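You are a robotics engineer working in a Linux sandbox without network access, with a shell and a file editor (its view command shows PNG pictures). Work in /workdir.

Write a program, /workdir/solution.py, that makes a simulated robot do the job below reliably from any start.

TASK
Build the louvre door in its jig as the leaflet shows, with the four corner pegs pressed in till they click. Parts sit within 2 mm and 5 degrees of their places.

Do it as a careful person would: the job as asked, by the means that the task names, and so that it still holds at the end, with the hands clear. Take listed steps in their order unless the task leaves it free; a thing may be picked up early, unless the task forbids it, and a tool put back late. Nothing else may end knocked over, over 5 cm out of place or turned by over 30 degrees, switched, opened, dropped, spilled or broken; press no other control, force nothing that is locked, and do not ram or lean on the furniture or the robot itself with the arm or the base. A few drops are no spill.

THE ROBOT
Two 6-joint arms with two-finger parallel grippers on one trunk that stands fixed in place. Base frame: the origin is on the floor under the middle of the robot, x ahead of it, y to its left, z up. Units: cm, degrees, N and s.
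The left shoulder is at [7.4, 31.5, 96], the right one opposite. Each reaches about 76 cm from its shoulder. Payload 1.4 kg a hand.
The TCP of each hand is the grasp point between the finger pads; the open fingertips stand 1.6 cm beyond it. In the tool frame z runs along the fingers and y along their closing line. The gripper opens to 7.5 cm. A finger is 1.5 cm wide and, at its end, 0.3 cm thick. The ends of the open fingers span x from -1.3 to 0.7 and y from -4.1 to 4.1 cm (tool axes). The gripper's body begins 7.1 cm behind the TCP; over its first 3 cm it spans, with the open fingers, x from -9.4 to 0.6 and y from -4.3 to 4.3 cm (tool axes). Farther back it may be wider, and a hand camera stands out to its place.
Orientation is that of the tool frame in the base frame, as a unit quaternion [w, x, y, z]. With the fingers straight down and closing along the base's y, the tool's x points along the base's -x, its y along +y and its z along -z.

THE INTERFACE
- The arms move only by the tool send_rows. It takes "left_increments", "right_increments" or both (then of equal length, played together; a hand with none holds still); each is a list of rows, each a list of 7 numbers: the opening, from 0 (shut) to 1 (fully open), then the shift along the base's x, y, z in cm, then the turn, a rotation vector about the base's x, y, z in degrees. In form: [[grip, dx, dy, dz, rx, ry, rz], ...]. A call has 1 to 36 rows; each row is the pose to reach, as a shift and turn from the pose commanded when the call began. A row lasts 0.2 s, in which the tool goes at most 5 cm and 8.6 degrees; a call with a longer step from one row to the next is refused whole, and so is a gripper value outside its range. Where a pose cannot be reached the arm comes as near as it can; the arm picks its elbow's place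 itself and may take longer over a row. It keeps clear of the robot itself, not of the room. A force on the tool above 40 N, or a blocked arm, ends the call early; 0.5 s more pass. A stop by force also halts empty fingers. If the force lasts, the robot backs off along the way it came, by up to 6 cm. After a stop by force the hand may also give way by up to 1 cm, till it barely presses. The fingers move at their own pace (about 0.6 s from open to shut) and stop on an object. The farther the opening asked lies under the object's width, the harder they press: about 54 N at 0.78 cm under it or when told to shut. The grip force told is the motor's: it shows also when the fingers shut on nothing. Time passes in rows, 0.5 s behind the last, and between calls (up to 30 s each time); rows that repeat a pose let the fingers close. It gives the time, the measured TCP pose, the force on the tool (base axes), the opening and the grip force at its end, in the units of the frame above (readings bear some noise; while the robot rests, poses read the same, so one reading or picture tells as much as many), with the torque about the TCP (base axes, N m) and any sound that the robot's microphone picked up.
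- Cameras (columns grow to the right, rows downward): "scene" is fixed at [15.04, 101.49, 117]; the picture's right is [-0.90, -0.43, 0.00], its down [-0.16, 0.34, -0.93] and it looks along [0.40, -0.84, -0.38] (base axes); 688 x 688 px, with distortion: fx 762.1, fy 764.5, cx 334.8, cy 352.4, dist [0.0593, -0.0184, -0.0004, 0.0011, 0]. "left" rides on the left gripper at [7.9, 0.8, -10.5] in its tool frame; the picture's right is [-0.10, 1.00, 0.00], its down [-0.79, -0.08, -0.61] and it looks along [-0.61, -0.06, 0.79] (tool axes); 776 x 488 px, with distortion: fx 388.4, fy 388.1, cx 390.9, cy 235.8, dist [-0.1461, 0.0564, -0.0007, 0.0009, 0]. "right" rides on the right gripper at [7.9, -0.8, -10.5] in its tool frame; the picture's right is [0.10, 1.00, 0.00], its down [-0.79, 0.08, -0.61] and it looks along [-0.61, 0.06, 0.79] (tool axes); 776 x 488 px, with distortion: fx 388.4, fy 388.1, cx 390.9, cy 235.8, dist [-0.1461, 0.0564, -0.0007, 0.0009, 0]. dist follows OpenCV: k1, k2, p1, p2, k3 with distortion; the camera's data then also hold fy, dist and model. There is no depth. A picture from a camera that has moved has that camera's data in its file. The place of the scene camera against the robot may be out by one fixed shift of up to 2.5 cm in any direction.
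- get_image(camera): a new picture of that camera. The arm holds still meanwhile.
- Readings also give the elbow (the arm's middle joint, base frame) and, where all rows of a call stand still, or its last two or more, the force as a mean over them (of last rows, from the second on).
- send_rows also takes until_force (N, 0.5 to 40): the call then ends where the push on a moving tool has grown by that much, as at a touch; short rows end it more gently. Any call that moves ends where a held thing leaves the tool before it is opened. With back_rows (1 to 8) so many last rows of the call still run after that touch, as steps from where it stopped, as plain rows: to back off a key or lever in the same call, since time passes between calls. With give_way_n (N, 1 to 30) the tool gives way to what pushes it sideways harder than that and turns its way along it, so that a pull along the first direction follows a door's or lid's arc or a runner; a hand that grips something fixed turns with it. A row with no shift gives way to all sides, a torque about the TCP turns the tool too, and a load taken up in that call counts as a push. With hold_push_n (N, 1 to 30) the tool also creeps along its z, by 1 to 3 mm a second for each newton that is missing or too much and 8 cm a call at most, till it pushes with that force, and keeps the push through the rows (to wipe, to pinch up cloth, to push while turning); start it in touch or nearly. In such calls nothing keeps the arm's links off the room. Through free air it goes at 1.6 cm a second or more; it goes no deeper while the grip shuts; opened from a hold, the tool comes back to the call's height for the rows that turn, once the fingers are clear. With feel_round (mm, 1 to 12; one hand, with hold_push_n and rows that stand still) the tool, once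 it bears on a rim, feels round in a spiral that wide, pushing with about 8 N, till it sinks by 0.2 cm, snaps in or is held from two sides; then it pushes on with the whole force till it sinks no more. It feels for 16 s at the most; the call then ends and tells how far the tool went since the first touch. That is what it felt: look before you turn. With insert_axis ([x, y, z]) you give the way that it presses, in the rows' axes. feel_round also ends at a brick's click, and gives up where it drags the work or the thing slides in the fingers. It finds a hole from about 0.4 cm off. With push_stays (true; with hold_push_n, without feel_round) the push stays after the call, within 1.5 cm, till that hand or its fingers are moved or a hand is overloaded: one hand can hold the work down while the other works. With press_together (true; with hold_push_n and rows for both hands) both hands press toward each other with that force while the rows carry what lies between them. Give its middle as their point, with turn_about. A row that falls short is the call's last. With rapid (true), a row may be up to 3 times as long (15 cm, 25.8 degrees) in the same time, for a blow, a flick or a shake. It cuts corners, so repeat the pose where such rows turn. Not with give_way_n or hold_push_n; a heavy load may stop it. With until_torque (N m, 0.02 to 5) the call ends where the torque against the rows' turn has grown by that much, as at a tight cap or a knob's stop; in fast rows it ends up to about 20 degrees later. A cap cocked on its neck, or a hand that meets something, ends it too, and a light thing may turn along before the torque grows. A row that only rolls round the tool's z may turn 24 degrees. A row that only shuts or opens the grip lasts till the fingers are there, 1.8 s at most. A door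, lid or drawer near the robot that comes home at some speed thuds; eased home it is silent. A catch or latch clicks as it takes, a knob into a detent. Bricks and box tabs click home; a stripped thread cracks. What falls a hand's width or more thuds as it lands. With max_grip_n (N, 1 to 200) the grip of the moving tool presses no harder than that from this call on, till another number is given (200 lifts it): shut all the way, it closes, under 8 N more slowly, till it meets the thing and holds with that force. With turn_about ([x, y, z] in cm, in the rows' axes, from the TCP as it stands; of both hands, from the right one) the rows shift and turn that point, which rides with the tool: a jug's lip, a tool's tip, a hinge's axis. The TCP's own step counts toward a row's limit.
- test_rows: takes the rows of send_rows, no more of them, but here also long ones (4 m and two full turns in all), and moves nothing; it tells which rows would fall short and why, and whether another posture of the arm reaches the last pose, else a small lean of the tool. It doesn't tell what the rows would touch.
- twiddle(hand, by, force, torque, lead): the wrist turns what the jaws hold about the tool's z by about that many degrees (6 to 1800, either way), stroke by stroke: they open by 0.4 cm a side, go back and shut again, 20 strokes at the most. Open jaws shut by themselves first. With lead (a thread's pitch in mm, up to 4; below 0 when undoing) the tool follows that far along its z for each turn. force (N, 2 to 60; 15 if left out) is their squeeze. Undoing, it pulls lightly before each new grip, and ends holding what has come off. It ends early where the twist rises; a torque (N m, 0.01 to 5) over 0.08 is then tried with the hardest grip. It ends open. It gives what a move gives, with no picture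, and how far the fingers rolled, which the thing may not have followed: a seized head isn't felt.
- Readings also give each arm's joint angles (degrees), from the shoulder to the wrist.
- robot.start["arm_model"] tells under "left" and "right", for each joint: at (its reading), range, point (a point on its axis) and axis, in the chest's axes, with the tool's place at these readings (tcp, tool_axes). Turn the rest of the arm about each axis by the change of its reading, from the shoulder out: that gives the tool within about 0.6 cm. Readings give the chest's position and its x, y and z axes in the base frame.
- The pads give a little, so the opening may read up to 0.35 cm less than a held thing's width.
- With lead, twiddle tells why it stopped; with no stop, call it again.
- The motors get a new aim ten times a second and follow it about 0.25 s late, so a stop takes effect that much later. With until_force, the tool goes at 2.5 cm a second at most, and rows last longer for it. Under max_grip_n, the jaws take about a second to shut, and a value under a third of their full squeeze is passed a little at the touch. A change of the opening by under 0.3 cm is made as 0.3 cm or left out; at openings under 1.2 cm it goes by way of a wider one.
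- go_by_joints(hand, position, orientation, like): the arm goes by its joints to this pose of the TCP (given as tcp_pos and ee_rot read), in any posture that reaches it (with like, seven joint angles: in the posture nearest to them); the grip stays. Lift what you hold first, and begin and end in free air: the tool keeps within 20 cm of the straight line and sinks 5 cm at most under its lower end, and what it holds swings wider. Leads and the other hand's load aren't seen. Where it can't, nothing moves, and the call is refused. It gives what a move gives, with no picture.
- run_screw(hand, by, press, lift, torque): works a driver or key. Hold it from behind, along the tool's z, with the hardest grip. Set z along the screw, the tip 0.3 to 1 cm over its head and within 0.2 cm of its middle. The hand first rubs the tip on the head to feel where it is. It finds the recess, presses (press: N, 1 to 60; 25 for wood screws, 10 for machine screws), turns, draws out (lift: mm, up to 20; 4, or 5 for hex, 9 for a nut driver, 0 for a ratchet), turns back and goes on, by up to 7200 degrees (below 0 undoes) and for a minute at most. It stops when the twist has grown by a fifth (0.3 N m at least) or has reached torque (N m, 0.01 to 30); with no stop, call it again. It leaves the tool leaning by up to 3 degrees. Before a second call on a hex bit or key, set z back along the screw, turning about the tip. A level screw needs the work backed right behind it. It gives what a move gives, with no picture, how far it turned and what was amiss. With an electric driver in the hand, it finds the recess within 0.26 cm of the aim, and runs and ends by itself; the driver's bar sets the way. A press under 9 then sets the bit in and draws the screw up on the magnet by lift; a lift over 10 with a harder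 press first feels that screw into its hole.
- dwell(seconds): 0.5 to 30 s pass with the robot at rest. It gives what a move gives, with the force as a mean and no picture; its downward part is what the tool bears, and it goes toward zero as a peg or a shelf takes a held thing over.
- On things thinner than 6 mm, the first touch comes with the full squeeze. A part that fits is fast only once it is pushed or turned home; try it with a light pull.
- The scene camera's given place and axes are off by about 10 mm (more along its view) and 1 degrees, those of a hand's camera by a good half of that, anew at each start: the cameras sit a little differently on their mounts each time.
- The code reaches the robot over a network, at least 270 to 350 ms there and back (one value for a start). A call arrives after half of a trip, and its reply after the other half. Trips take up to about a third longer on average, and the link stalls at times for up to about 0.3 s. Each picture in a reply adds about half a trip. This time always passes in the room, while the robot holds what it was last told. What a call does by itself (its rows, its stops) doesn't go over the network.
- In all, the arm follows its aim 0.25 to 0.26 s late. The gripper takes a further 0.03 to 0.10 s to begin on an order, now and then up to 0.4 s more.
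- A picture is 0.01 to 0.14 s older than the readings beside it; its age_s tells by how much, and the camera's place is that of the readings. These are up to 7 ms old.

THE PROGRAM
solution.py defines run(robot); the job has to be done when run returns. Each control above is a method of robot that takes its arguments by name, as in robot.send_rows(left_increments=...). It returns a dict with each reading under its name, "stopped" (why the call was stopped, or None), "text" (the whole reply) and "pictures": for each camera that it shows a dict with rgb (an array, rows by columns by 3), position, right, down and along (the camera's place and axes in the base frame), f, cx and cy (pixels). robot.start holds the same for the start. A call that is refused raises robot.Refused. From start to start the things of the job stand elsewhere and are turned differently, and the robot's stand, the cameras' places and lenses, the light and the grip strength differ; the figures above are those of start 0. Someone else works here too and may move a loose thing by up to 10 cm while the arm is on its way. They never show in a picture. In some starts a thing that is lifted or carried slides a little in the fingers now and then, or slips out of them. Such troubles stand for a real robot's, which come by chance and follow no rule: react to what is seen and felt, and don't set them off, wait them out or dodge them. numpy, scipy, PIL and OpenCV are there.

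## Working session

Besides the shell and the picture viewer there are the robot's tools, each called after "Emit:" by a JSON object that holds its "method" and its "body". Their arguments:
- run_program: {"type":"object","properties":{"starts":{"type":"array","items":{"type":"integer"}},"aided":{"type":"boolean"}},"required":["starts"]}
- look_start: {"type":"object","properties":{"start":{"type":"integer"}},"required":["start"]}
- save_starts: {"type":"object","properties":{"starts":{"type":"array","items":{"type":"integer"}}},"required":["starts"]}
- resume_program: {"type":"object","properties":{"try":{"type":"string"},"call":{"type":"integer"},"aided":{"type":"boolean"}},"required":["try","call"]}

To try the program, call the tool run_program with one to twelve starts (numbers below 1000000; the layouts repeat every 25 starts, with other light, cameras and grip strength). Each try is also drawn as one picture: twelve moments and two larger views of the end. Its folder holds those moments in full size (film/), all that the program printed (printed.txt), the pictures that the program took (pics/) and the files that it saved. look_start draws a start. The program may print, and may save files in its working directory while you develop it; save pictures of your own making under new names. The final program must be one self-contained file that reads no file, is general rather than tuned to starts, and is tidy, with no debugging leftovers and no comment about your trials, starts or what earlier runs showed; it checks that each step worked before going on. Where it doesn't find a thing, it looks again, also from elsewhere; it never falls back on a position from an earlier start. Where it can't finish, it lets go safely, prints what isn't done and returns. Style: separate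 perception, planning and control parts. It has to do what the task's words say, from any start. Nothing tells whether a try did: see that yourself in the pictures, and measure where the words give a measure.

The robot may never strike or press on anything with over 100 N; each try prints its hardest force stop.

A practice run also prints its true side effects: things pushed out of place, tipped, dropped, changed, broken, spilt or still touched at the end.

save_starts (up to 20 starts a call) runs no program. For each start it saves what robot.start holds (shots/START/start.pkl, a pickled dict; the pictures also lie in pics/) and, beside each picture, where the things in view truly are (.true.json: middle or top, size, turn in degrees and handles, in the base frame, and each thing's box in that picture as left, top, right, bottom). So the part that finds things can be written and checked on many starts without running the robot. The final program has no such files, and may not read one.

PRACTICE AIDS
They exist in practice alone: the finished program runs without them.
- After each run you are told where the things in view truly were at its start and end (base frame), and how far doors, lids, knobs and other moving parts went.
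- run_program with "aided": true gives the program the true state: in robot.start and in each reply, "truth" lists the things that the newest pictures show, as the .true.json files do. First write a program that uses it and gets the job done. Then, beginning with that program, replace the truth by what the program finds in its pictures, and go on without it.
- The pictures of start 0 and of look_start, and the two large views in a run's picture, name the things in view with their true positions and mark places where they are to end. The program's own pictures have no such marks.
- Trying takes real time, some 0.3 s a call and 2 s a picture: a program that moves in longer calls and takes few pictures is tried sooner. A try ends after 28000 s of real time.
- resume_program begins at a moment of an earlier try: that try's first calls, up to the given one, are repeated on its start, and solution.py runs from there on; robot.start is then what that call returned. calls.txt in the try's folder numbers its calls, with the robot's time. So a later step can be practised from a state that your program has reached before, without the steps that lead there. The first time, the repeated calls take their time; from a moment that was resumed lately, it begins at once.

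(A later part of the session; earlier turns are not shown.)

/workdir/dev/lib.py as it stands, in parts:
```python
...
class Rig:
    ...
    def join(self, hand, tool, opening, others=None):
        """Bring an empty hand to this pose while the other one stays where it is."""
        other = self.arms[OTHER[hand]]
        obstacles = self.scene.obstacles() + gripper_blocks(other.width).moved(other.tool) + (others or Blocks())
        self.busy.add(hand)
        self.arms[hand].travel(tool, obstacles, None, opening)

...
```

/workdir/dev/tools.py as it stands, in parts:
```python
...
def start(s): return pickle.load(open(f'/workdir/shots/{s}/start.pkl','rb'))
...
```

Emit:
{"method": "run_program", "body": {"starts": [350,358,327,331,339,349]}}

```text
start 350: the program ran to its end; ended at 2388 s after 1212 calls; force stops 0; side effects: none; picture: runs/066_start350/film.png
truly, at the start (base frame, cm): louvre jig middle [48.6, 13.2, 75.8], turned 93.0 degrees; left slotted stile middle [52.5, -5.5, 76.3], turned -90.0 degrees; lapped rail middle [52.5, -18.5, 76.3], turned 0.0 degrees; cover strip middle [50.2, 60.4, 76.0], turned -88.0 degrees; right slotted stile middle [52.5, -11.9, 76.3], turned -90.0 degrees; lapped rail middle [52.5, -24.9, 76.3], turned 0.0 degrees; cover strip middle [50.4, 54.6, 76.0], turned -88.0 degrees; louvre slat middle [36.8, 42.2, 76.4], turned -88.0 degrees; louvre slat middle [39.9, 42.3, 76.4], turned -88.0 degrees; louvre slat middle [43.0, 42.5, 76.4], turned -88.0 degrees; louvre slat middle [46.1, 42.6, 76.4], turned -88.0 degrees; louvre slat middle [49.2, 42.7, 76.4], turned -88.0 degrees; louvre slat middle [52.3, 42.8, 76.4], turned -88.0 degrees; louvre slat middle [55.4, 42.9, 76.4], turned -88.0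 degrees; louvre slat middle [58.5, 43.0, 76.4], turned -88.0 degrees; louvre slat middle [61.6, 43.1, 76.4], turned -88.0 degrees
truly, at the end (base frame, cm): louvre jig middle [43.2, 14.3, 75.7], turned -95.0 degrees; left slotted stile middle [44.1, 24.0, 77.9], turned -95.0 degrees; lapped rail middle [55.9, 13.1, 78.0], turned -95.0 degrees; cover strip middle [42.3, 4.6, 79.3], turned -96.0 degrees; right slotted stile middle [42.3, 4.6, 77.9], turned -96.0 degrees; lapped rail middle [30.6, 15.5, 77.8], turned 85.0 degrees; cover strip middle [44.1, 24.0, 79.4], turned -96.0 degrees; louvre slat middle [34.2, 15.2, 78.0], turned 85.0 degrees; louvre slat middle [52.1, 13.4, 78.1], turned 85.0 degrees; louvre slat middle [50.2, 13.7, 78.1], turned 85.0 degrees; louvre slat middle [48.2, 13.8, 78.1], turned 85.0 degrees; louvre slat middle [46.2, 14.1, 78.1], turned 85.0 degrees; louvre slat middle [44.2, 14.2, 78.1], turned 85.0 degrees; louvre slat middle [42.2, 14.4, 78.1], turned -95.0 degrees; louvre slat middle [40.2, 14.6, 78.0], turned -95.0 degrees; louvre slat middle [38.2, 14.8, 78.0], turned -95.0 degrees
The louvre door is built.

start 358: the program ran to its end; ended at 1700 s after 849 calls; force stops 0; side effects: none; picture: runs/066_start358/film.png
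truly, at the start (base frame, cm): louvre jig middle [32.5, 14.0, 75.8], turned -90.0 degrees; left slotted stile middle [32.2, -4.8, 76.3], turned -90.0 degrees; lapped rail middle [32.3, -17.8, 76.3], turned 0.0 degrees; cover strip middle [21.7, 61.1, 74.9], turned -81.0 degrees; right slotted stile middle [32.2, -11.2, 76.3], turned -90.0 degrees; lapped rail middle [32.3, -24.2, 76.3], turned 0.0 degrees; cover strip middle [31.1, 53.0, 76.0], turned -82.0 degrees; louvre slat middle [18.8, 39.3, 76.4], turned -82.0 degrees; louvre slat middle [21.9, 39.8, 76.4], turned -82.0 degrees; louvre slat middle [25.0, 40.2, 76.4], turned -82.0 degrees; louvre slat middle [28.1, 40.6, 76.4], turned -82.0 degrees; louvre slat middle [31.1, 41.0, 76.4], turned -82.0 degrees; louvre slat middle [34.2, 41.4, 76.4], turned -82.0 degrees; louvre slat middle [37.3, 41.8, 76.4], turned -82.0 degrees; louvre slat middle [40.3, 42.2, 76.4], turned -82.0 degrees; louvre slat middle [43.4, 42.6, 76.4], turned -82.0 degrees
truly, at the end (base frame, cm): louvre jig middle [39.6, 14.2, 75.8], turned -93.0 degrees; left slotted stile middle [40.2, 24.0, 78.0], turned -93.0 degrees; lapped rail middle [27.0, 15.0, 78.0], turned 87.0 degrees; cover strip middle [39.1, 4.5, 79.4], turned -94.0 degrees; right slotted stile middle [39.1, 4.6, 78.0], turned -94.0 degrees; lapped rail middle [52.3, 13.5, 78.0], turned -93.0 degrees; cover strip middle [40.2, 24.0, 79.4], turned -94.0 degrees; louvre slat middle [32.7, 14.6, 78.2], turned -93.0 degrees; louvre slat middle [34.7, 14.5, 78.2], turned -93.0 degrees; louvre slat middle [30.7, 14.8, 78.2], turned 87.0 degrees; louvre slat middle [48.6, 13.7, 78.2], turned 87.0 degrees; louvre slat middle [46.6, 13.8, 78.2], turned 87.0 degrees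; louvre slat middle [44.6, 13.9, 78.2], turned 87.0 degrees; louvre slat middle [42.6, 14.0, 78.2], turned 87.0 degrees; louvre slat middle [40.6, 14.2, 78.2], turned 87.0 degrees; louvre slat middle [38.6, 14.3, 78.2], turned 87.0 degrees
The louvre door is built.

start 327: the program ran to its end; ended at 1860 s after 926 calls; force stops 1, the hardest at 41 N; side effects: none; picture: runs/066_start327/film.png
truly, at the start (base frame, cm): louvre jig middle [47.5, 14.0, 75.8], turned -90.0 degrees; left slotted stile middle [47.5, -5.5, 76.3], turned -90.0 degrees; lapped rail middle [47.5, -18.5, 76.3], turned 0.0 degrees; cover strip middle [44.8, 59.7, 76.0], turned -85.0 degrees; right slotted stile middle [47.5, -11.9, 76.3], turned -90.0 degrees; lapped rail middle [47.5, -24.9, 76.3], turned 0.0 degrees; cover strip middle [45.4, 54.0, 76.0], turned -85.0 degrees; louvre slat middle [32.6, 40.8, 76.4], turned -85.0 degrees; louvre slat middle [35.7, 41.1, 76.4], turned -85.0 degrees; louvre slat middle [38.8, 41.4, 76.4], turned -85.0 degrees; louvre slat middle [41.9, 41.7, 76.4], turned -85.0 degrees; louvre slat middle [45.0, 42.0, 76.4], turned -85.0 degrees; louvre slat middle [48.1, 42.3, 76.4], turned -85.0 degrees; louvre slat middle [51.2, 42.6, 76.4], turned -85.0 degrees; louvre slat middle [54.2, 42.8, 76.4], turned -85.0 degrees; louvre slat middle [57.3, 43.1, 76.4], turned -85.0 degrees
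truly, at the end (base frame, cm): louvre jig middle [40.0, 14.9, 75.8], turned -90.0 degrees; left slotted stile middle [40.0, 24.6, 78.0], turned -90.0 degrees; lapped rail middle [27.3, 14.8, 78.0], turned 90.0 degrees; cover strip middle [40.1, 5.2, 79.4], turned -90.0 degrees; right slotted stile middle [40.1, 5.2, 78.0], turned -90.0 degrees; lapped rail middle [52.7, 15.0, 78.0], turned -90.0 degrees; cover strip middle [39.9, 24.6, 79.4], turned -90.0 degrees; louvre slat middle [31.0, 14.8, 78.2], turned 90.0 degrees; louvre slat middle [35.0, 14.9, 78.2], turned 90.0 degrees; louvre slat middle [33.0, 14.9, 78.2], turned 90.0 degrees; louvre slat middle [49.0, 14.9, 78.2], turned 90.0 degrees; louvre slat middle [47.0, 15.0, 78.2], turned 90.0 degrees; louvre slat middle [45.0, 14.9, 78.2], turned 90.0 degrees; louvre slat middle [43.0, 14.9, 78.2], turned 90.0 degrees; louvre slat middle [41.0, 14.9, 78.2], turned 90.0 degrees; louvre slat middle [39.0, 14.9, 78.2], turned -90.0 degrees
The louvre door is built.

start 331: the program ran to its end; ended at 1493 s after 787 calls; force stops 0; side effects: none; picture: runs/066_start331/film.png
truly, at the start (base frame, cm): louvre jig middle [37.5, 4.0, 75.8], turned -90.0 degrees; left slotted stile middle [37.5, -15.5, 76.3], turned -90.0 degrees; lapped rail middle [37.5, -28.5, 76.3], turned 0.0 degrees; cover strip middle [35.7, 47.9, 76.0], turned -84.0 degrees; right slotted stile middle [37.5, -21.9, 76.3], turned -90.0 degrees; lapped rail middle [37.5, -34.9, 76.3], turned 0.0 degrees; cover strip middle [36.4, 42.1, 76.0], turned -84.0 degrees; louvre slat middle [23.9, 28.8, 76.4], turned -84.0 degrees; louvre slat middle [26.9, 29.1, 76.4], turned -84.0 degrees; louvre slat middle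 [30.0, 29.4, 76.4], turned -84.0 degrees; louvre slat middle [33.1, 29.8, 76.4], turned -84.0 degrees; louvre slat middle [36.2, 30.1, 76.4], turned -84.0 degrees; louvre slat middle [39.3, 30.5, 76.4], turned -84.0 degrees; louvre slat middle [42.3, 30.8, 76.4], turned -84.0 degrees; louvre slat middle [45.4, 31.2, 76.4], turned -84.0 degrees; louvre slat middle [48.5, 31.5, 76.4], turned -84.0 degrees
truly, at the end (base frame, cm): louvre jig middle [40.6, 3.9, 75.8], turned -90.0 degrees; left slotted stile middle [40.6, 13.6, 78.0], turned -90.0 degrees; lapped rail middle [53.3, 4.0, 78.0], turned 90.0 degrees; cover strip middle [40.7, -5.8, 79.4], turned -90.0 degrees; right slotted stile middle [40.7, -5.8, 78.0], turned -90.0 degrees; lapped rail middle [27.9, 3.9, 78.0], turned 90.0 degrees; cover strip middle [40.6, 13.6, 79.4], turned -90.0 degrees; louvre slat middle [31.6, 3.9, 78.2], turned -90.0 degrees; louvre slat middle [49.6, 3.9, 78.2], turned -90.0 degrees; louvre slat middle [47.6, 4.0, 78.2], turned -90.0 degrees; louvre slat middle [45.6, 4.0, 78.2], turned -90.0 degrees; louvre slat middle [43.6, 3.9, 78.2], turned -90.0 degrees; louvre slat middle [41.6, 4.0, 78.2], turned -90.0 degrees; louvre slat middle [39.6, 4.0, 78.2], turned -90.0 degrees; louvre slat middle [37.6, 4.0, 78.2], turned -90.0 degrees; louvre slat middle [35.6, 4.0, 78.2], turned -90.0 degrees
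The louvre door is built.

start 339: the program ran to its end; ended at 1918 s after 918 calls; force stops 0; side effects: none; picture: runs/066_start339/film.png
truly, at the start (base frame, cm): louvre jig middle [42.5, -1.0, 75.8], turned -90.0 degrees; left slotted stile middle [43.4, -21.2, 76.3], turned -95.0 degrees; lapped rail middle [39.5, -35.2, 76.3], turned -6.0 degrees; cover strip middle [40.7, 45.2, 76.0], turned -92.0 degrees; right slotted stile middle [42.9, -27.6, 76.3], turned -95.0 degrees; lapped rail middle [41.8, -40.6, 76.3], turned -5.0 degrees; cover strip middle [40.6, 39.4, 76.0], turned -92.0 degrees; louvre slat middle [26.3, 27.9, 76.4], turned -92.0 degrees; louvre slat middle [29.4, 27.8, 76.4], turned -92.0 degrees; louvre slat middle [32.5, 27.7, 76.4], turned -92.0 degrees; louvre slat middle [35.6, 27.6, 76.4], turned -92.0 degrees; louvre slat middle [38.7, 27.5, 76.4], turned -92.0 degrees; louvre slat middle [41.8, 27.4, 76.4], turned -92.0 degrees; louvre slat middle [44.9, 27.3, 76.4], turned -92.0 degrees; louvre slat middle [48.0, 27.3, 76.4], turned -92.0 degrees; louvre slat middle [51.1, 27.2, 76.4], turned -92.0 degrees
truly, at the end (base frame, cm): louvre jig middle [41.3, -0.8, 75.8], turned -89.0 degrees; left slotted stile middle [41.1, 8.9, 78.0], turned -89.0 degrees; lapped rail middle [54.1, -0.5, 78.0], turned 91.0 degrees; cover strip middle [41.6, -10.5, 79.4], turned -89.0 degrees; right slotted stile middle [41.6, -10.5, 78.0], turned -89.0 degrees; lapped rail middle [28.7, -1.1, 78.0], turned 91.0 degrees; cover strip middle [41.1, 8.9, 79.4], turned -89.0 degrees; louvre slat middle [32.4, -1.0, 78.2], turned -89.0 degrees; louvre slat middle [50.4, -0.6, 78.2], turned -89.0 degrees; louvre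 slat middle [48.4, -0.7, 78.2], turned -89.0 degrees; louvre slat middle [46.4, -0.6, 78.2], turned -89.0 degrees; louvre slat middle [44.4, -0.8, 78.2], turned -89.0 degrees; louvre slat middle [42.4, -0.8, 78.2], turned -89.0 degrees; louvre slat middle [40.4, -0.9, 78.2], turned -89.0 degrees; louvre slat middle [38.4, -0.8, 78.2], turned -89.0 degrees; louvre slat middle [36.4, -0.9, 78.2], turned -89.0 degrees
The louvre door is built.

start 349: the program ran to its end; ended at 1655 s after 832 calls; force stops 0; side effects: none; picture: runs/066_start349/film.png
truly, at the start (base frame, cm): louvre jig middle [32.5, 4.0, 75.8], turned -90.0 degrees; left slotted stile middle [32.5, -15.5, 76.3], turned -90.0 degrees; lapped rail middle [32.5, -28.5, 76.3], turned 0.0 degrees; cover strip middle [30.6, 48.9, 75.8], turned -74.0 degrees; right slotted stile middle [32.5, -21.9, 76.3], turned -90.0 degrees; lapped rail middle [19.9, -46.7, 76.0], turned -98.0 degrees; cover strip middle [33.1, 41.6, 76.0], turned -90.0 degrees; louvre slat middle [19.1, 29.8, 76.4], turned -90.0 degrees; louvre slat middle [22.2, 29.8, 76.4], turned -90.0 degrees; louvre slat middle [25.3, 29.7, 76.4], turned -90.0 degrees; louvre slat middle [28.4, 29.7, 76.4], turned -90.0 degrees; louvre slat middle [31.5, 29.7, 76.4], turned -90.0 degrees; louvre slat middle [34.6, 29.7, 76.4], turned -90.0 degrees; louvre slat middle [37.7, 29.7, 76.4], turned -90.0 degrees; louvre slat middle [40.8, 29.6, 76.4], turned -90.0 degrees; louvre slat middle [43.9, 29.6, 76.4], turned -90.0 degrees
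truly, at the end (base frame, cm): louvre jig middle [40.8, 3.7, 75.8], turned -93.0 degrees; left slotted stile middle [41.3, 13.4, 78.0], turned -93.0 degrees; lapped rail middle [53.5, 3.0, 78.0], turned -93.0 degrees; cover strip middle [40.3, -6.0, 79.4], turned -93.0 degrees; right slotted stile middle [40.3, -6.0, 78.0], turned -93.0 degrees; lapped rail middle [28.1, 4.3, 78.0], turned 87.0 degrees; cover strip middle [41.3, 13.4, 79.4], turned -93.0 degrees; louvre slat middle [33.8, 4.1, 78.2], turned 87.0 degrees; louvre slat middle [35.8, 3.9, 78.2], turned -93.0 degrees; louvre slat middle [31.8, 4.1, 78.2], turned 87.0 degrees; louvre slat middle [49.8, 3.3, 78.2], turned -93.0 degrees; louvre slat middle [47.8, 3.4, 78.2], turned -93.0 degrees; louvre slat middle [45.8, 3.4, 78.2], turned 87.0 degrees; louvre slat middle [43.8, 3.5, 78.2], turned 87.0 degrees; louvre slat middle [41.8, 3.6, 78.2], turned 87.0 degrees; louvre slat middle [39.8, 3.8, 78.2], turned 87.0 degrees
The louvre door is built.
```

```bash
cd /workdir; cp solution.py dev/final_066.py; grep -n "#" solution.py | grep -v "# ====" | cut -c1-170; grep -n -i "start [0-9]\|trial\|earlier run\|layout\|open(\|truth\|pickle\|print(" solution.py; head -30 solution.py; python - <<'E'
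import cv2,numpy as np,glob
ims=[]
for s in (350,358,327,331,339,349):
    p=sorted(glob.glob(f'runs/066_start{s}/pics/*.png'),key=lambda p:int(p.split('/')[-1].split('_')[0]))[-1]
    im=cv2.imread(p); cv2.putText(im,str(s),(10,470),0,1,(0,255,255),2); ims.append(im)
cv2.imwrite('/tmp/a.png',np.vstack([np.hstack(ims[k:k+2]) for k in (0,2,4)]))
E
ls runs/066_start350 runs/066_start350/film
```

```text
27:# Geometry
148:# Shapes: a part has its origin in its middle and its length along x
323:# Sections of a finger: place along the tool's z, rear edge along x, thickness.
360:# Arm model
366:JOINT_STIFFNESS = np.array([90.0, 110, 85, 10, 10, 10])  # N m per radian
504:# Perception: pictures and the fitting of shapes to their edges
790:# The parts and their seats
824:    size: tuple             # half sizes
826:    symmetries: list        # the turns that leave it as it is
827:    askew: tuple            # how far it may be off a level rest: height, roll, pitch
828:    least_share: float      # of its edges that the pictures must show
829:    grip_depth: float = 0   # of the fingertips under its top
830:    grip_offset: float = 0  # from its middle toward the camera, so that an end is in view
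931:# How a part is led into its seat: one end goes in first and finds its stop, then the rest follows.
932:# Each station gives the shift along and across the part, the height, the dip of the first end, the roll and the yaw.
948:# After each miss, pegs and strips are aimed a little aside.
959:        self.grip_depth, self.drop = kind.grip_depth, 0.7 if kind is STRIP else 0.45  # how high the part may be let go
1021:    # A finger that went deep would be wedged between the nearest slat and the rail: that slat slides home by itself.
1029:# Perception: the jig and the parts on the bench
1035:LEAFLET_SIDES = 29, 24  # how far the leaflet may reach from the jig's middle, and how far it mostly does
1108:    # ---- the jig
1183:    # ---- loose parts
1252:            if kind in (LEFT_STILE, RIGHT_STILE):  # the slots look alike
1298:    # ---- the part in the hand
1320:# Planning: clearances, routes, viewpoints
1408:# Planning: how to take a part so that it can be put where it is wanted
1416:    held: np.ndarray        # the part's pose in the tool frame
1419:    roll: float             # of the fingers against the part, as they meet it
1420:    target: np.ndarray = None  # the part's pose in the jig's frame; none if it is to be handed over
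1421:    seat: Seat = None       # none if the part is only to be laid down
1453:        if kind is STRIP:  # keep off the blocks that it rests on, or the fingers would take the whole tray
1486:            if kind is PEG and width > 1:  # taken by its ends, a peg that leans on something tips up
1714:# Planning: pressing and sliding parts, and shifting and turning the jig
1843:# Control: one arm with its gripper and camera
1847:FLEX = 0.08  # cm per N by which the arm bends without its motors reading it
2011:        if load is None:  # the fingers close up only once nothing is between them
2056:# Control: both arms, and looking round with them
2107:# How the parts are laid out: the kinds that look alike, their rolls, the heights of their tops, how clearly they show.
2108:# Two slats can pass for a strip and a strip's edge for a slat, so the clear slats come first and the faint ones last.
2114:# Where to look for them: the place from the jig, the distance, yaw, pitch and roll.
2255:# Control: taking, laying down, inserting and pressing parts, and shifting the jig
2277:            hover = hover @ shift(2.4)  # from there both its ends are in view
2291:        if on_ground and by_touch:  # the ground tells the height, unless it is far lower: a long part may bridge a gap
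2426:        aside = shift(-1.8 * (kind is SLAT))  # a slat's pale end is seen best against the dark panel
2427:        # A slat that hangs up swivels in the fingers, and has to be taken anew.
2535:# The job
2557:            self.handler.put_back()  # into a handier slot of the rack, for a better grip
2699:        print(f"Stopped: {trouble}.")
2703:    print("Not done: " + ", ".join(undone) if undone else "The louvre door is built.")
"""Build the louvre door in its jig: stiles, rails, pegs, slats, cover strips.

Parts of this file: geometry, shapes, arm model, perception, planning, control, the job.
Lengths are in cm, angles in degrees.  A pose is a 4 x 4 matrix; a twist is a shift and a rotation vector.
"""
import contextlib
import copy
import dataclasses
import functools
import itertools

import cv2
import numpy as np
from scipy.spatial.transform import Rotation

HANDS = ("left", "right")
OTHER = {"left": "right", "right": "left"}
UP = np.array([0.0, 0.0, 1.0])
RANDOM = np.random.default_rng(0)


class Trouble(Exception):
    """A step did not work out."""


# ======================================================================================
# Geometry
# ======================================================================================

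def rot(x=0.0, y=0.0, z=0.0):
runs/066_start350:
calls.txt
film
film.png
pics
printed.txt
solution.py

runs/066_start350/film:
00_0s.png
01_71s.png
02_121s.png
03_227s.png
04_357s.png
05_555s.png
06_793s.png
07_1111s.png
08_1374s.png
09_1695s.png
10_1989s.png
11_2388s.png
```

View /tmp/a.png

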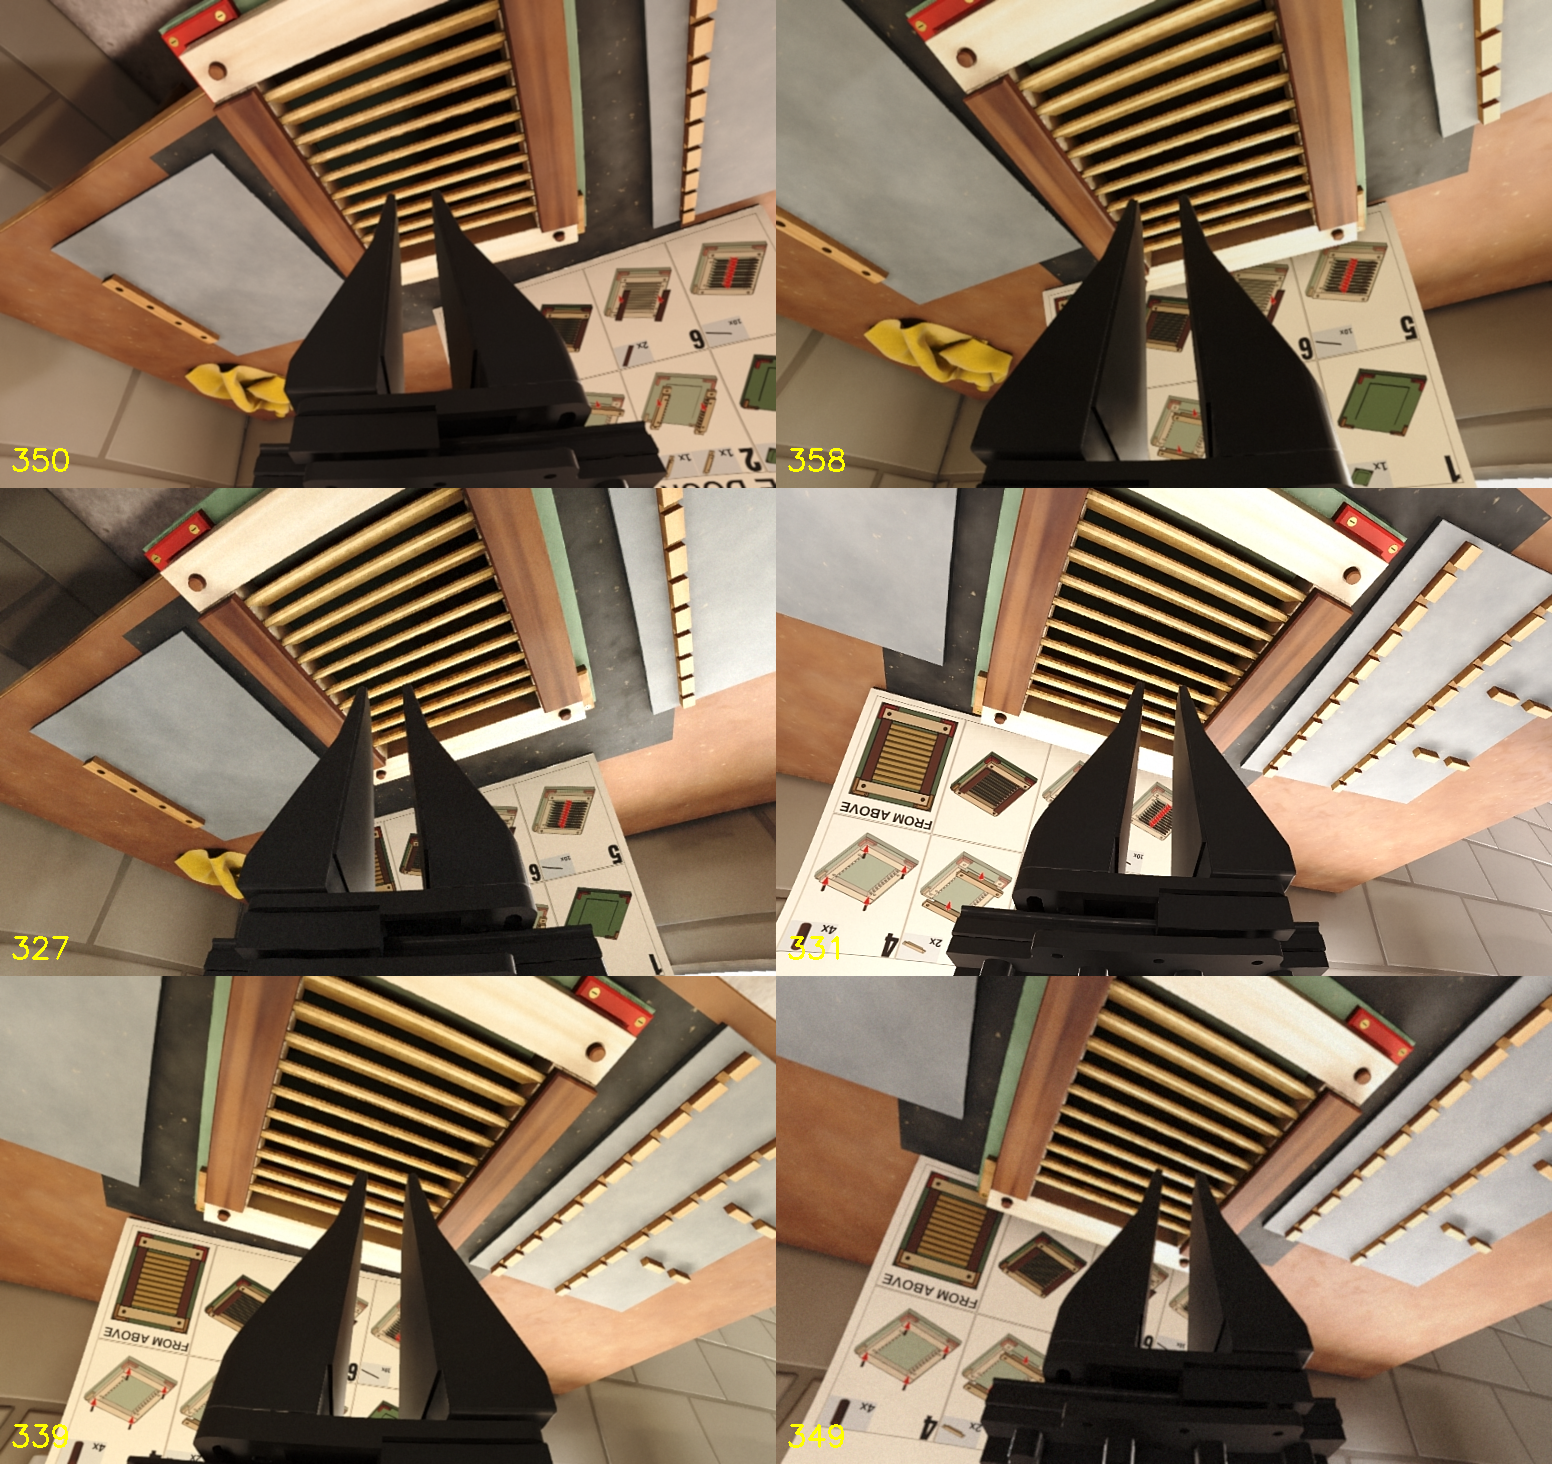

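Emit:
{"method": "run_program", "body": {"starts": [329,334,335,336,341,348]}}

```text
start 329: the program ran to its end; ended at 1625 s after 832 calls; force stops 0; side effects: none; picture: runs/067_start329/film.png
truly, at the start (base frame, cm): louvre jig middle [47.5, 4.0, 75.8], turned -90.0 degrees; left slotted stile middle [47.5, -15.5, 76.3], turned -90.0 degrees; lapped rail middle [49.6, -27.3, 76.3], turned -180.0 degrees; cover strip middle [46.8, 50.6, 76.0], turned -93.0 degrees; right slotted stile middle [47.5, -21.9, 76.3], turned -90.0 degrees; lapped rail middle [47.5, -34.9, 76.3], turned 0.0 degrees; cover strip middle [46.5, 44.8, 76.0], turned -93.0 degrees; louvre slat middle [31.9, 33.6, 76.4], turned -93.0 degrees; louvre slat middle [35.0, 33.4, 76.4], turned -93.0 degrees; louvre slat middle [38.1, 33.3, 76.4], turned -93.0 degrees; louvre slat middle [41.2, 33.1, 76.4], turned -93.0 degrees; louvre slat middle [44.3, 33.0, 76.4], turned -93.0 degrees; louvre slat middle [47.4, 32.8, 76.4], turned -93.0 degrees; louvre slat middle [50.5, 32.6, 76.4], turned -93.0 degrees; louvre slat middle [53.6, 32.5, 76.4], turned -93.0 degrees; louvre slat middle [56.7, 32.3, 76.4], turned -93.0 degrees
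truly, at the end (base frame, cm): louvre jig middle [40.2, 2.5, 75.8], turned -93.0 degrees; left slotted stile middle [40.8, 12.2, 78.0], turned -93.0 degrees; lapped rail middle [27.5, 3.3, 78.0], turned -93.0 degrees; cover strip middle [39.7, -7.2, 79.4], turned -93.0 degrees; right slotted stile middle [39.7, -7.1, 78.0], turned -93.0 degrees; lapped rail middle [52.9, 1.8, 78.0], turned 87.0 degrees; cover strip middle [40.8, 12.2, 79.4], turned -93.0 degrees; louvre slat middle [31.2, 3.0, 78.2], turned 87.0 degrees; louvre slat middle [49.2, 2.0, 78.2], turned 87.0 degrees; louvre slat middle [47.2, 2.2, 78.2], turned 87.0 degrees; louvre slat middle [45.2, 2.2, 78.2], turned 87.0 degrees; louvre slat middle [43.2, 2.4, 78.2], turned 87.0 degrees; louvre slat middle [41.2, 2.5, 78.2], turned 87.0 degrees; louvre slat middle [39.2, 2.6, 78.2], turned 87.0 degrees; louvre slat middle [37.2, 2.7, 78.2], turned 87.0 degrees; louvre slat middle [35.2, 2.8, 78.2], turned -93.0 degrees
The louvre door is built.

start 334: the program ran to its end; ended at 1586 s after 804 calls; force stops 0; side effects: none; picture: runs/067_start334/film.png
truly, at the start (base frame, cm): louvre jig middle [42.5, 4.0, 75.8], turned -90.0 degrees; left slotted stile middle [42.5, -15.5, 76.3], turned -90.0 degrees; lapped rail middle [42.5, -28.5, 76.3], turned 0.0 degrees; cover strip middle [34.8, 53.9, 75.0], turned -88.0 degrees; right slotted stile middle [42.5, -21.9, 76.3], turned -90.0 degrees; lapped rail middle [47.7, -35.7, 76.3], turned -179.0 degrees; cover strip middle [40.3, 41.7, 76.0], turned -90.0 degrees; louvre slat middle [26.3, 29.9, 76.4], turned -90.0 degrees; louvre slat middle [29.4, 29.9, 76.4], turned -90.0 degrees; louvre slat middle [32.5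, 29.9, 76.4], turned -90.0 degrees; louvre slat middle [35.6, 29.8, 76.4], turned -90.0 degrees; louvre slat middle [38.7, 29.8, 76.4], turned -90.0 degrees; louvre slat middle [41.8, 29.8, 76.4], turned -90.0 degrees; louvre slat middle [44.9, 29.8, 76.4], turned -90.0 degrees; louvre slat middle [48.0, 29.8, 76.4], turned -90.0 degrees; louvre slat middle [51.1, 29.7, 76.4], turned -90.0 degrees
truly, at the end (base frame, cm): louvre jig middle [40.2, 3.7, 75.8], turned -92.0 degrees; left slotted stile middle [40.6, 13.5, 78.0], turned -92.0 degrees; lapped rail middle [52.9, 3.2, 78.0], turned 88.0 degrees; cover strip middle [39.8, -5.9, 79.4], turned -92.0 degrees; right slotted stile middle [39.8, -5.9, 78.0], turned -92.0 degrees; lapped rail middle [27.5, 4.3, 78.0], turned -92.0 degrees; cover strip middle [40.6, 13.5, 79.4], turned -92.0 degrees; louvre slat middle [31.2, 4.1, 78.2], turned 88.0 degrees; louvre slat middle [49.2, 3.4, 78.2], turned 88.0 degrees; louvre slat middle [47.2, 3.5, 78.2], turned 88.0 degrees; louvre slat middle [45.2, 3.5, 78.2], turned 88.0 degrees; louvre slat middle [43.2, 3.7, 78.2], turned 88.0 degrees; louvre slat middle [41.2, 3.7, 78.2], turned 88.0 degrees; louvre slat middle [39.2, 3.8, 78.2], turned 88.0 degrees; louvre slat middle [37.2, 3.9, 78.2], turned 88.0 degrees; louvre slat middle [35.2, 4.0, 78.2], turned 88.0 degrees
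The louvre door is built.

start 335: the program ran to its end; ended at 1604 s after 829 calls; force stops 0; side effects: none; picture: runs/067_start335/film.png
truly, at the start (base frame, cm): louvre jig middle [37.5, 9.0, 75.8], turned -90.0 degrees; left slotted stile middle [37.5, -10.5, 76.3], turned -90.0 degrees; lapped rail middle [37.5, -23.5, 76.3], turned 0.0 degrees; cover strip middle [37.0, 54.0, 76.0], turned -90.0 degrees; right slotted stile middle [34.2, -16.2, 76.3], turned 93.0 degrees; lapped rail middle [37.5, -29.9, 76.3], turned 0.0 degrees; cover strip middle [37.0, 48.2, 76.0], turned -90.0 degrees; louvre slat middle [23.0, 36.3, 76.4], turned -90.0 degrees; louvre slat middle [26.1, 36.3, 76.4], turned -90.0 degrees; louvre slat middle [29.2, 36.3, 76.4], turned -90.0 degrees; louvre slat middle [32.3, 36.3, 76.4], turned -90.0 degrees; louvre slat middle [35.4, 36.3, 76.4], turned -90.0 degrees; louvre slat middle [38.5, 36.3, 76.4], turned -90.0 degrees; louvre slat middle [41.6, 36.3, 76.4], turned -90.0 degrees; louvre slat middle [44.7, 36.3, 76.4], turned -90.0 degrees; louvre slat middle [47.8, 36.3, 76.4], turned -90.0 degrees
truly, at the end (base frame, cm): louvre jig middle [37.5, 9.0, 75.8], turned -90.0 degrees; left slotted stile middle [37.5, 18.7, 78.0], turned -90.0 degrees; lapped rail middle [24.8, 9.0, 78.0], turned 90.0 degrees; cover strip middle [37.5, -0.7, 79.4], turned -90.0 degrees; right slotted stile middle [37.5, -0.7, 78.0], turned -90.0 degrees; lapped rail middle [50.2, 9.0, 78.0], turned -90.0 degrees; cover strip middle [37.6, 18.7, 79.4], turned -90.0 degrees; louvre slat middle [28.5, 9.1, 78.2], turned 90.0 degrees; louvre slat middle [46.5, 9.1, 78.2], turned 90.0 degrees; louvre slat middle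 [44.5, 9.0, 78.2], turned 90.0 degrees; louvre slat middle [42.5, 9.0, 78.2], turned 90.0 degrees; louvre slat middle [40.5, 9.1, 78.2], turned 90.0 degrees; louvre slat middle [38.5, 9.1, 78.2], turned 90.0 degrees; louvre slat middle [36.5, 9.0, 78.2], turned 90.0 degrees; louvre slat middle [34.5, 9.1, 78.2], turned 90.0 degrees; louvre slat middle [32.5, 9.0, 78.2], turned 90.0 degrees
The louvre door is built.

start 336: the program ran to its end; ended at 1562 s after 832 calls; force stops 0; side effects: none; picture: runs/067_start336/film.png
truly, at the start (base frame, cm): louvre jig middle [42.5, 14.0, 75.8], turned -90.0 degrees; left slotted stile middle [43.6, -5.1, 76.3], turned -91.0 degrees; lapped rail middle [43.3, -18.1, 76.3], turned -1.0 degrees; cover strip middle [40.3, 59.6, 75.6], turned 72.0 degrees; right slotted stile middle [43.4, -11.5, 76.3], turned -91.0 degrees; lapped rail middle [45.1, -24.7, 76.3], turned -5.0 degrees; cover strip middle [40.7, 50.6, 76.0], turned -90.0 degrees; louvre slat middle [26.8, 38.8, 76.4], turned -90.0 degrees; louvre slat middle [29.9, 38.8, 76.4], turned -90.0 degrees; louvre slat middle [33.0, 38.7, 76.4], turned -90.0 degrees; louvre slat middle [36.1, 38.7, 76.4], turned -90.0 degrees; louvre slat middle [39.2, 38.7, 76.4], turned -90.0 degrees; louvre slat middle [42.3, 38.7, 76.4], turned -90.0 degrees; louvre slat middle [45.4, 38.7, 76.4], turned -90.0 degrees; louvre slat middle [48.5, 38.7, 76.4], turned -90.0 degrees; louvre slat middle [51.6, 38.7, 76.4], turned -90.0 degrees
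truly, at the end (base frame, cm): louvre jig middle [40.3, 14.6, 75.8], turned -88.0 degrees; left slotted stile middle [39.9, 24.3, 78.0], turned -88.0 degrees; lapped rail middle [53.0, 15.1, 78.0], turned -88.0 degrees; cover strip middle [40.7, 4.9, 79.4], turned 92.0 degrees; right slotted stile middle [40.7, 4.9, 78.0], turned -88.0 degrees; lapped rail middle [27.6, 14.2, 78.0], turned 92.0 degrees; cover strip middle [39.9, 24.3, 79.4], turned -88.0 degrees; louvre slat middle [31.3, 14.3, 78.2], turned 92.0 degrees; louvre slat middle [49.3, 14.9, 78.2], turned 92.0 degrees; louvre slat middle [47.3, 14.9, 78.2], turned 92.0 degrees; louvre slat middle [45.3, 14.8, 78.2], turned 92.0 degrees; louvre slat middle [43.3, 14.7, 78.2], turned 92.0 degrees; louvre slat middle [41.3, 14.6, 78.2], turned 92.0 degrees; louvre slat middle [39.3, 14.6, 78.2], turned 92.0 degrees; louvre slat middle [37.3, 14.5, 78.2], turned 92.0 degrees; louvre slat middle [35.3, 14.4, 78.2], turned 92.0 degrees
The louvre door is built.

start 341: the program ran to its end; ended at 1675 s after 846 calls; force stops 1, the hardest at 50 N; side effects: none; picture: runs/067_start341/film.png
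truly, at the start (base frame, cm): louvre jig middle [37.5, 14.0, 75.8], turned -90.0 degrees; left slotted stile middle [34.9, -5.3, 76.3], turned -89.0 degrees; lapped rail middle [35.0, -18.3, 76.3], turned 1.0 degrees; cover strip middle [37.0, 59.7, 76.0], turned -94.0 degrees; right slotted stile middle [34.9, -11.7, 76.3], turned -89.0 degrees; lapped rail middle [44.1, -23.7, 76.3], turned -178.0 degrees; cover strip middle [36.6, 53.9, 76.0], turned -94.0 degrees; louvre slat middle [21.8, 43.0, 76.4], turned -94.0 degrees; louvre slat middle [24.9, 42.8, 76.4], turned -94.0 degrees; louvre slat middle [28.0, 42.6, 76.4], turned -94.0 degrees; louvre slat middle [31.1, 42.4, 76.4], turned -94.0 degrees; louvre slat middle [34.1, 42.1, 76.4], turned -94.0 degrees; louvre slat middle [37.2, 41.9, 76.4], turned -94.0 degrees; louvre slat middle [40.3, 41.7, 76.4], turned -94.0 degrees; louvre slat middle [43.4, 41.5, 76.4], turned -94.0 degrees; louvre slat middle [46.5, 41.2, 76.4], turned -94.0 degrees
truly, at the end (base frame, cm): louvre jig middle [42.0, 14.0, 75.8], turned -90.0 degrees; left slotted stile middle [42.0, 23.7, 78.0], turned -90.0 degrees; lapped rail middle [54.8, 14.0, 78.0], turned -90.0 degrees; cover strip middle [42.1, 4.3, 79.4], turned -90.0 degrees; right slotted stile middle [42.1, 4.3, 78.0], turned -90.0 degrees; lapped rail middle [29.4, 13.9, 78.0], turned -90.0 degrees; cover strip middle [42.0, 23.7, 79.4], turned -90.0 degrees; louvre slat middle [35.1, 14.0, 78.2], turned 90.0 degrees; louvre slat middle [33.1, 13.9, 78.2], turned 90.0 degrees; louvre slat middle [51.1, 14.0, 78.2], turned 90.0 degrees; louvre slat middle [49.1, 14.0, 78.2], turned 90.0 degrees; louvre slat middle [47.1, 14.0, 78.2], turned 90.0 degrees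; louvre slat middle [45.1, 14.0, 78.2], turned 90.0 degrees; louvre slat middle [43.1, 13.9, 78.2], turned 90.0 degrees; louvre slat middle [41.1, 13.9, 78.2], turned 90.0 degrees; louvre slat middle [39.1, 13.9, 78.2], turned 90.0 degrees
The louvre door is built.

start 348: the program ran to its end; ended at 1657 s after 830 calls; force stops 0; side effects: none; picture: runs/067_start348/film.png
truly, at the start (base frame, cm): louvre jig middle [47.5, 14.0, 75.8], turned -90.0 degrees; left slotted stile middle [48.3, -4.4, 76.3], turned -90.0 degrees; lapped rail middle [48.4, -17.4, 76.3], turned 0.0 degrees; cover strip middle [53.1, 58.1, 76.0], turned 102.0 degrees; right slotted stile middle [48.3, -10.8, 76.3], turned -90.0 degrees; lapped rail middle [48.4, -23.8, 76.3], turned 0.0 degrees; cover strip middle [46.5, 51.5, 76.0], turned -86.0 degrees; louvre slat middle [33.4, 38.7, 76.4], turned -86.0 degrees; louvre slat middle [36.4, 38.9, 76.4], turned -86.0 degrees; louvre slat middle [39.5, 39.1, 76.4], turned -86.0 degrees; louvre slat middle [42.6, 39.3, 76.4], turned -86.0 degrees; louvre slat middle [45.7, 39.5, 76.4], turned -86.0 degrees; louvre slat middle [48.8, 39.7, 76.4], turned -86.0 degrees; louvre slat middle [51.9, 39.9, 76.4], turned -86.0 degrees; louvre slat middle [55.0, 40.1, 76.4], turned -86.0 degrees; louvre slat middle [58.1, 40.3, 76.4], turned -86.0 degrees
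truly, at the end (base frame, cm): louvre jig middle [41.5, 15.3, 75.8], turned -86.0 degrees; left slotted stile middle [40.9, 25.0, 78.0], turned -86.0 degrees; lapped rail middle [28.9, 14.4, 78.0], turned 94.0 degrees; cover strip middle [42.2, 5.6, 79.4], turned 94.0 degrees; right slotted stile middle [42.2, 5.6, 78.0], turned -86.0 degrees; lapped rail middle [54.2, 16.2, 78.0], turned -86.0 degrees; cover strip middle [40.9, 25.0, 79.4], turned -86.0 degrees; louvre slat middle [32.6, 14.6, 78.2], turned 94.0 degrees; louvre slat middle [50.5, 15.9, 78.2], turned 94.0 degrees; louvre slat middle [48.5, 15.8, 78.2], turned 94.0 degrees; louvre slat middle [46.5, 15.7, 78.2], turned 94.0 degrees; louvre slat middle [44.5, 15.5, 78.2], turned 94.0 degrees; louvre slat middle [42.5, 15.3, 78.2], turned 94.0 degrees; louvre slat middle [40.5, 15.2, 78.2], turned 94.0 degrees; louvre slat middle [38.6, 15.1, 78.2], turned -86.0 degrees; louvre slat middle [36.6, 14.9, 78.2], turned 94.0 degrees
The louvre door is built.
```

```bash
cd /workdir; cmp solution.py dev/final_066.py && echo same; for d in runs/06[67]_*; do echo $d $(awk 'NF>4' $d/calls.txt | cut -c1-200 | head -8); done; python - <<'E'
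import cv2,numpy as np,glob
ims=[]
for d in sorted(glob.glob('runs/06[67]_*')):
    im=cv2.imread(sorted(glob.glob(d+'/film/*.png'))[-1])
    b,g,r=[im[...,k].astype(int) for k in range(3)]
    m=((g>r+3)&(g>70)); m[:,:200]=False
    ys,xs=np.nonzero(m); cx,cy=int(np.median(xs)),int(np.median(ys))
    x0=int(np.clip(cx-190,0,688-380)); y0=int(np.clip(cy-190,0,688-270))
    c=cv2.resize(im[y0:y0+270,x0:x0+380],None,fx=1.4,fy=1.4,interpolation=cv2.INTER_CUBIC); cv2.putText(c,d[-3:],(5,25),0,0.8,(0,255,255),2); ims.append(c)
cv2.imwrite('/tmp/a.png',np.vstack([np.hstack(ims[k:k+3]) for k in (0,3,6,9)]))
E
```

```text
same
runs/066_start327
runs/066_start331
runs/066_start339
runs/066_start349
runs/066_start350
runs/066_start358
runs/067_start329
runs/067_start334
runs/067_start335
runs/067_start336
runs/067_start341
runs/067_start348
```

View /tmp/a.png

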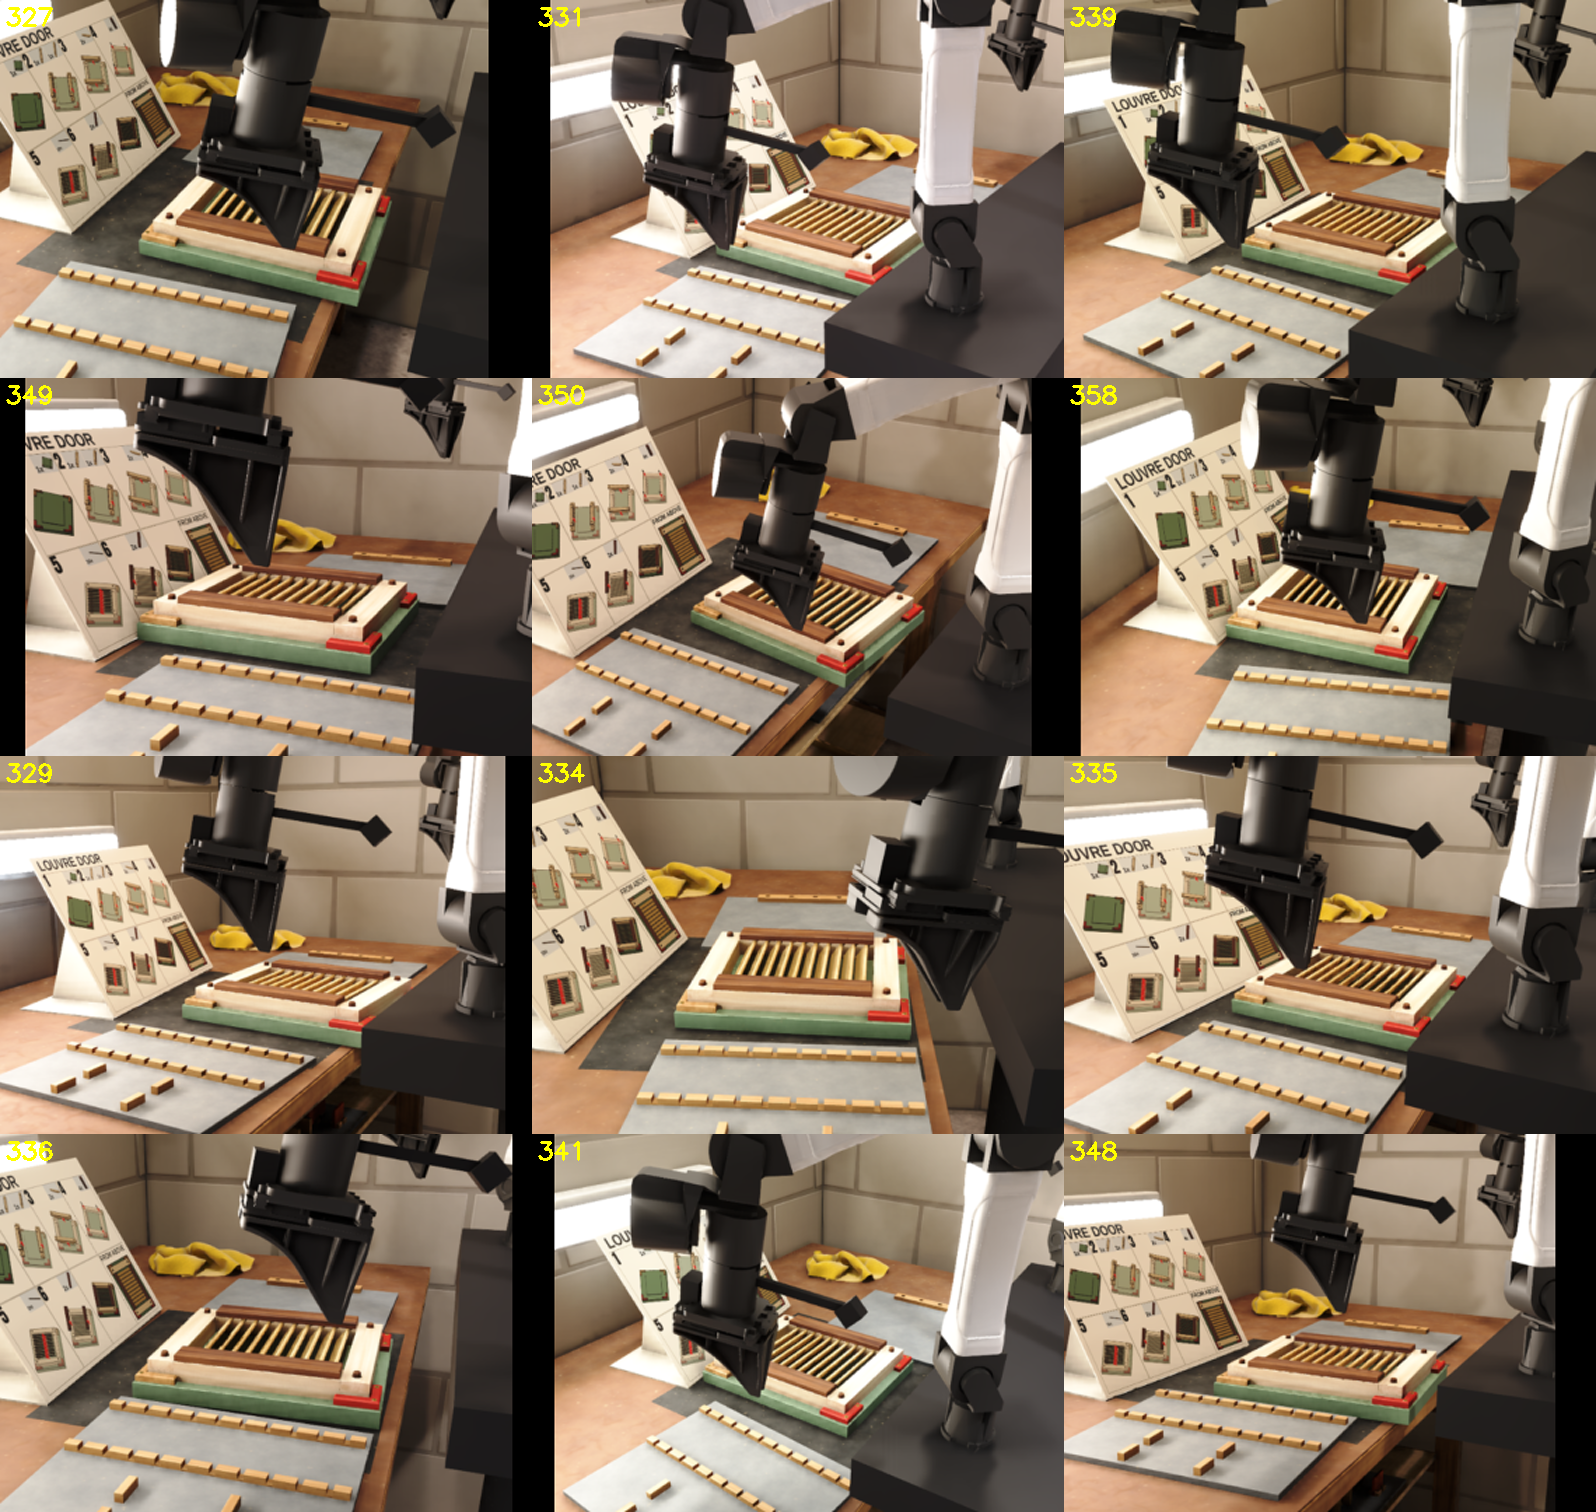

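```bash
cd /workdir; python - <<'E'
import cv2,numpy as np,glob,re
ims=[]
for d in sorted(glob.glob('runs/06[67]_*')):
    calls=[l.split() for l in open(d+'/calls.txt') if l[0].isdigit()]
    s=''.join(c[3][0] for c in calls)
    pics=[p for p in sorted(glob.glob(d+'/pics/*.png'),key=lambda p:int(p.split('/')[-1].split('_')[0])) if not p.split('/')[-1].startswith('000')]
    eps=[(m.start(),len(m.group())//2) for m in re.finditer('(sg){5,}',s) if m.start()>40]
    print(d[-3:],len(pics),s.count('g'),eps)
    for a,n in eps:
        if n>=6 and len(pics)==s.count('g'):
            k=s[:a].count('g')+n-2
            im=cv2.resize(cv2.imread(pics[k]),None,fx=.42,fy=.42,interpolation=cv2.INTER_AREA); cv2.putText(im,f'{d[-3:]}:{a}:{n}',(5,198),0,0.6,(0,255,255),2); ims.append(im)
print(len(ims))
while len(ims)%5: ims.append(0*ims[0])
if ims: cv2.imwrite('/tmp/a.png',np.vstack([np.hstack(ims[k:k+5]) for k in range(0,len(ims),5)]))
E
```

```text
327 242 242 [(185, 29), (462, 37), (805, 6)]
331 189 189 [(174, 20)]
339 246 246 [(45, 5), (106, 6), (198, 21), (427, 8), (454, 9), (480, 41)]
349 195 195 [(45, 5), (221, 21)]
350 257 257 [(45, 5), (321, 6), (364, 6), (426, 28), (512, 6), (567, 11), (1152, 5)]
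358 198 198 [(206, 21), (334, 5)]
329 197 197 [(54, 9), (237, 16)]
334 184 184 [(54, 11), (722, 7)]
335 196 196 [(45, 5), (203, 21), (756, 9)]
336 197 197 [(201, 29)]
341 201 201 [(45, 5), (177, 26), (779, 7)]
348 193 193 [(208, 21), (762, 8)]
27
```

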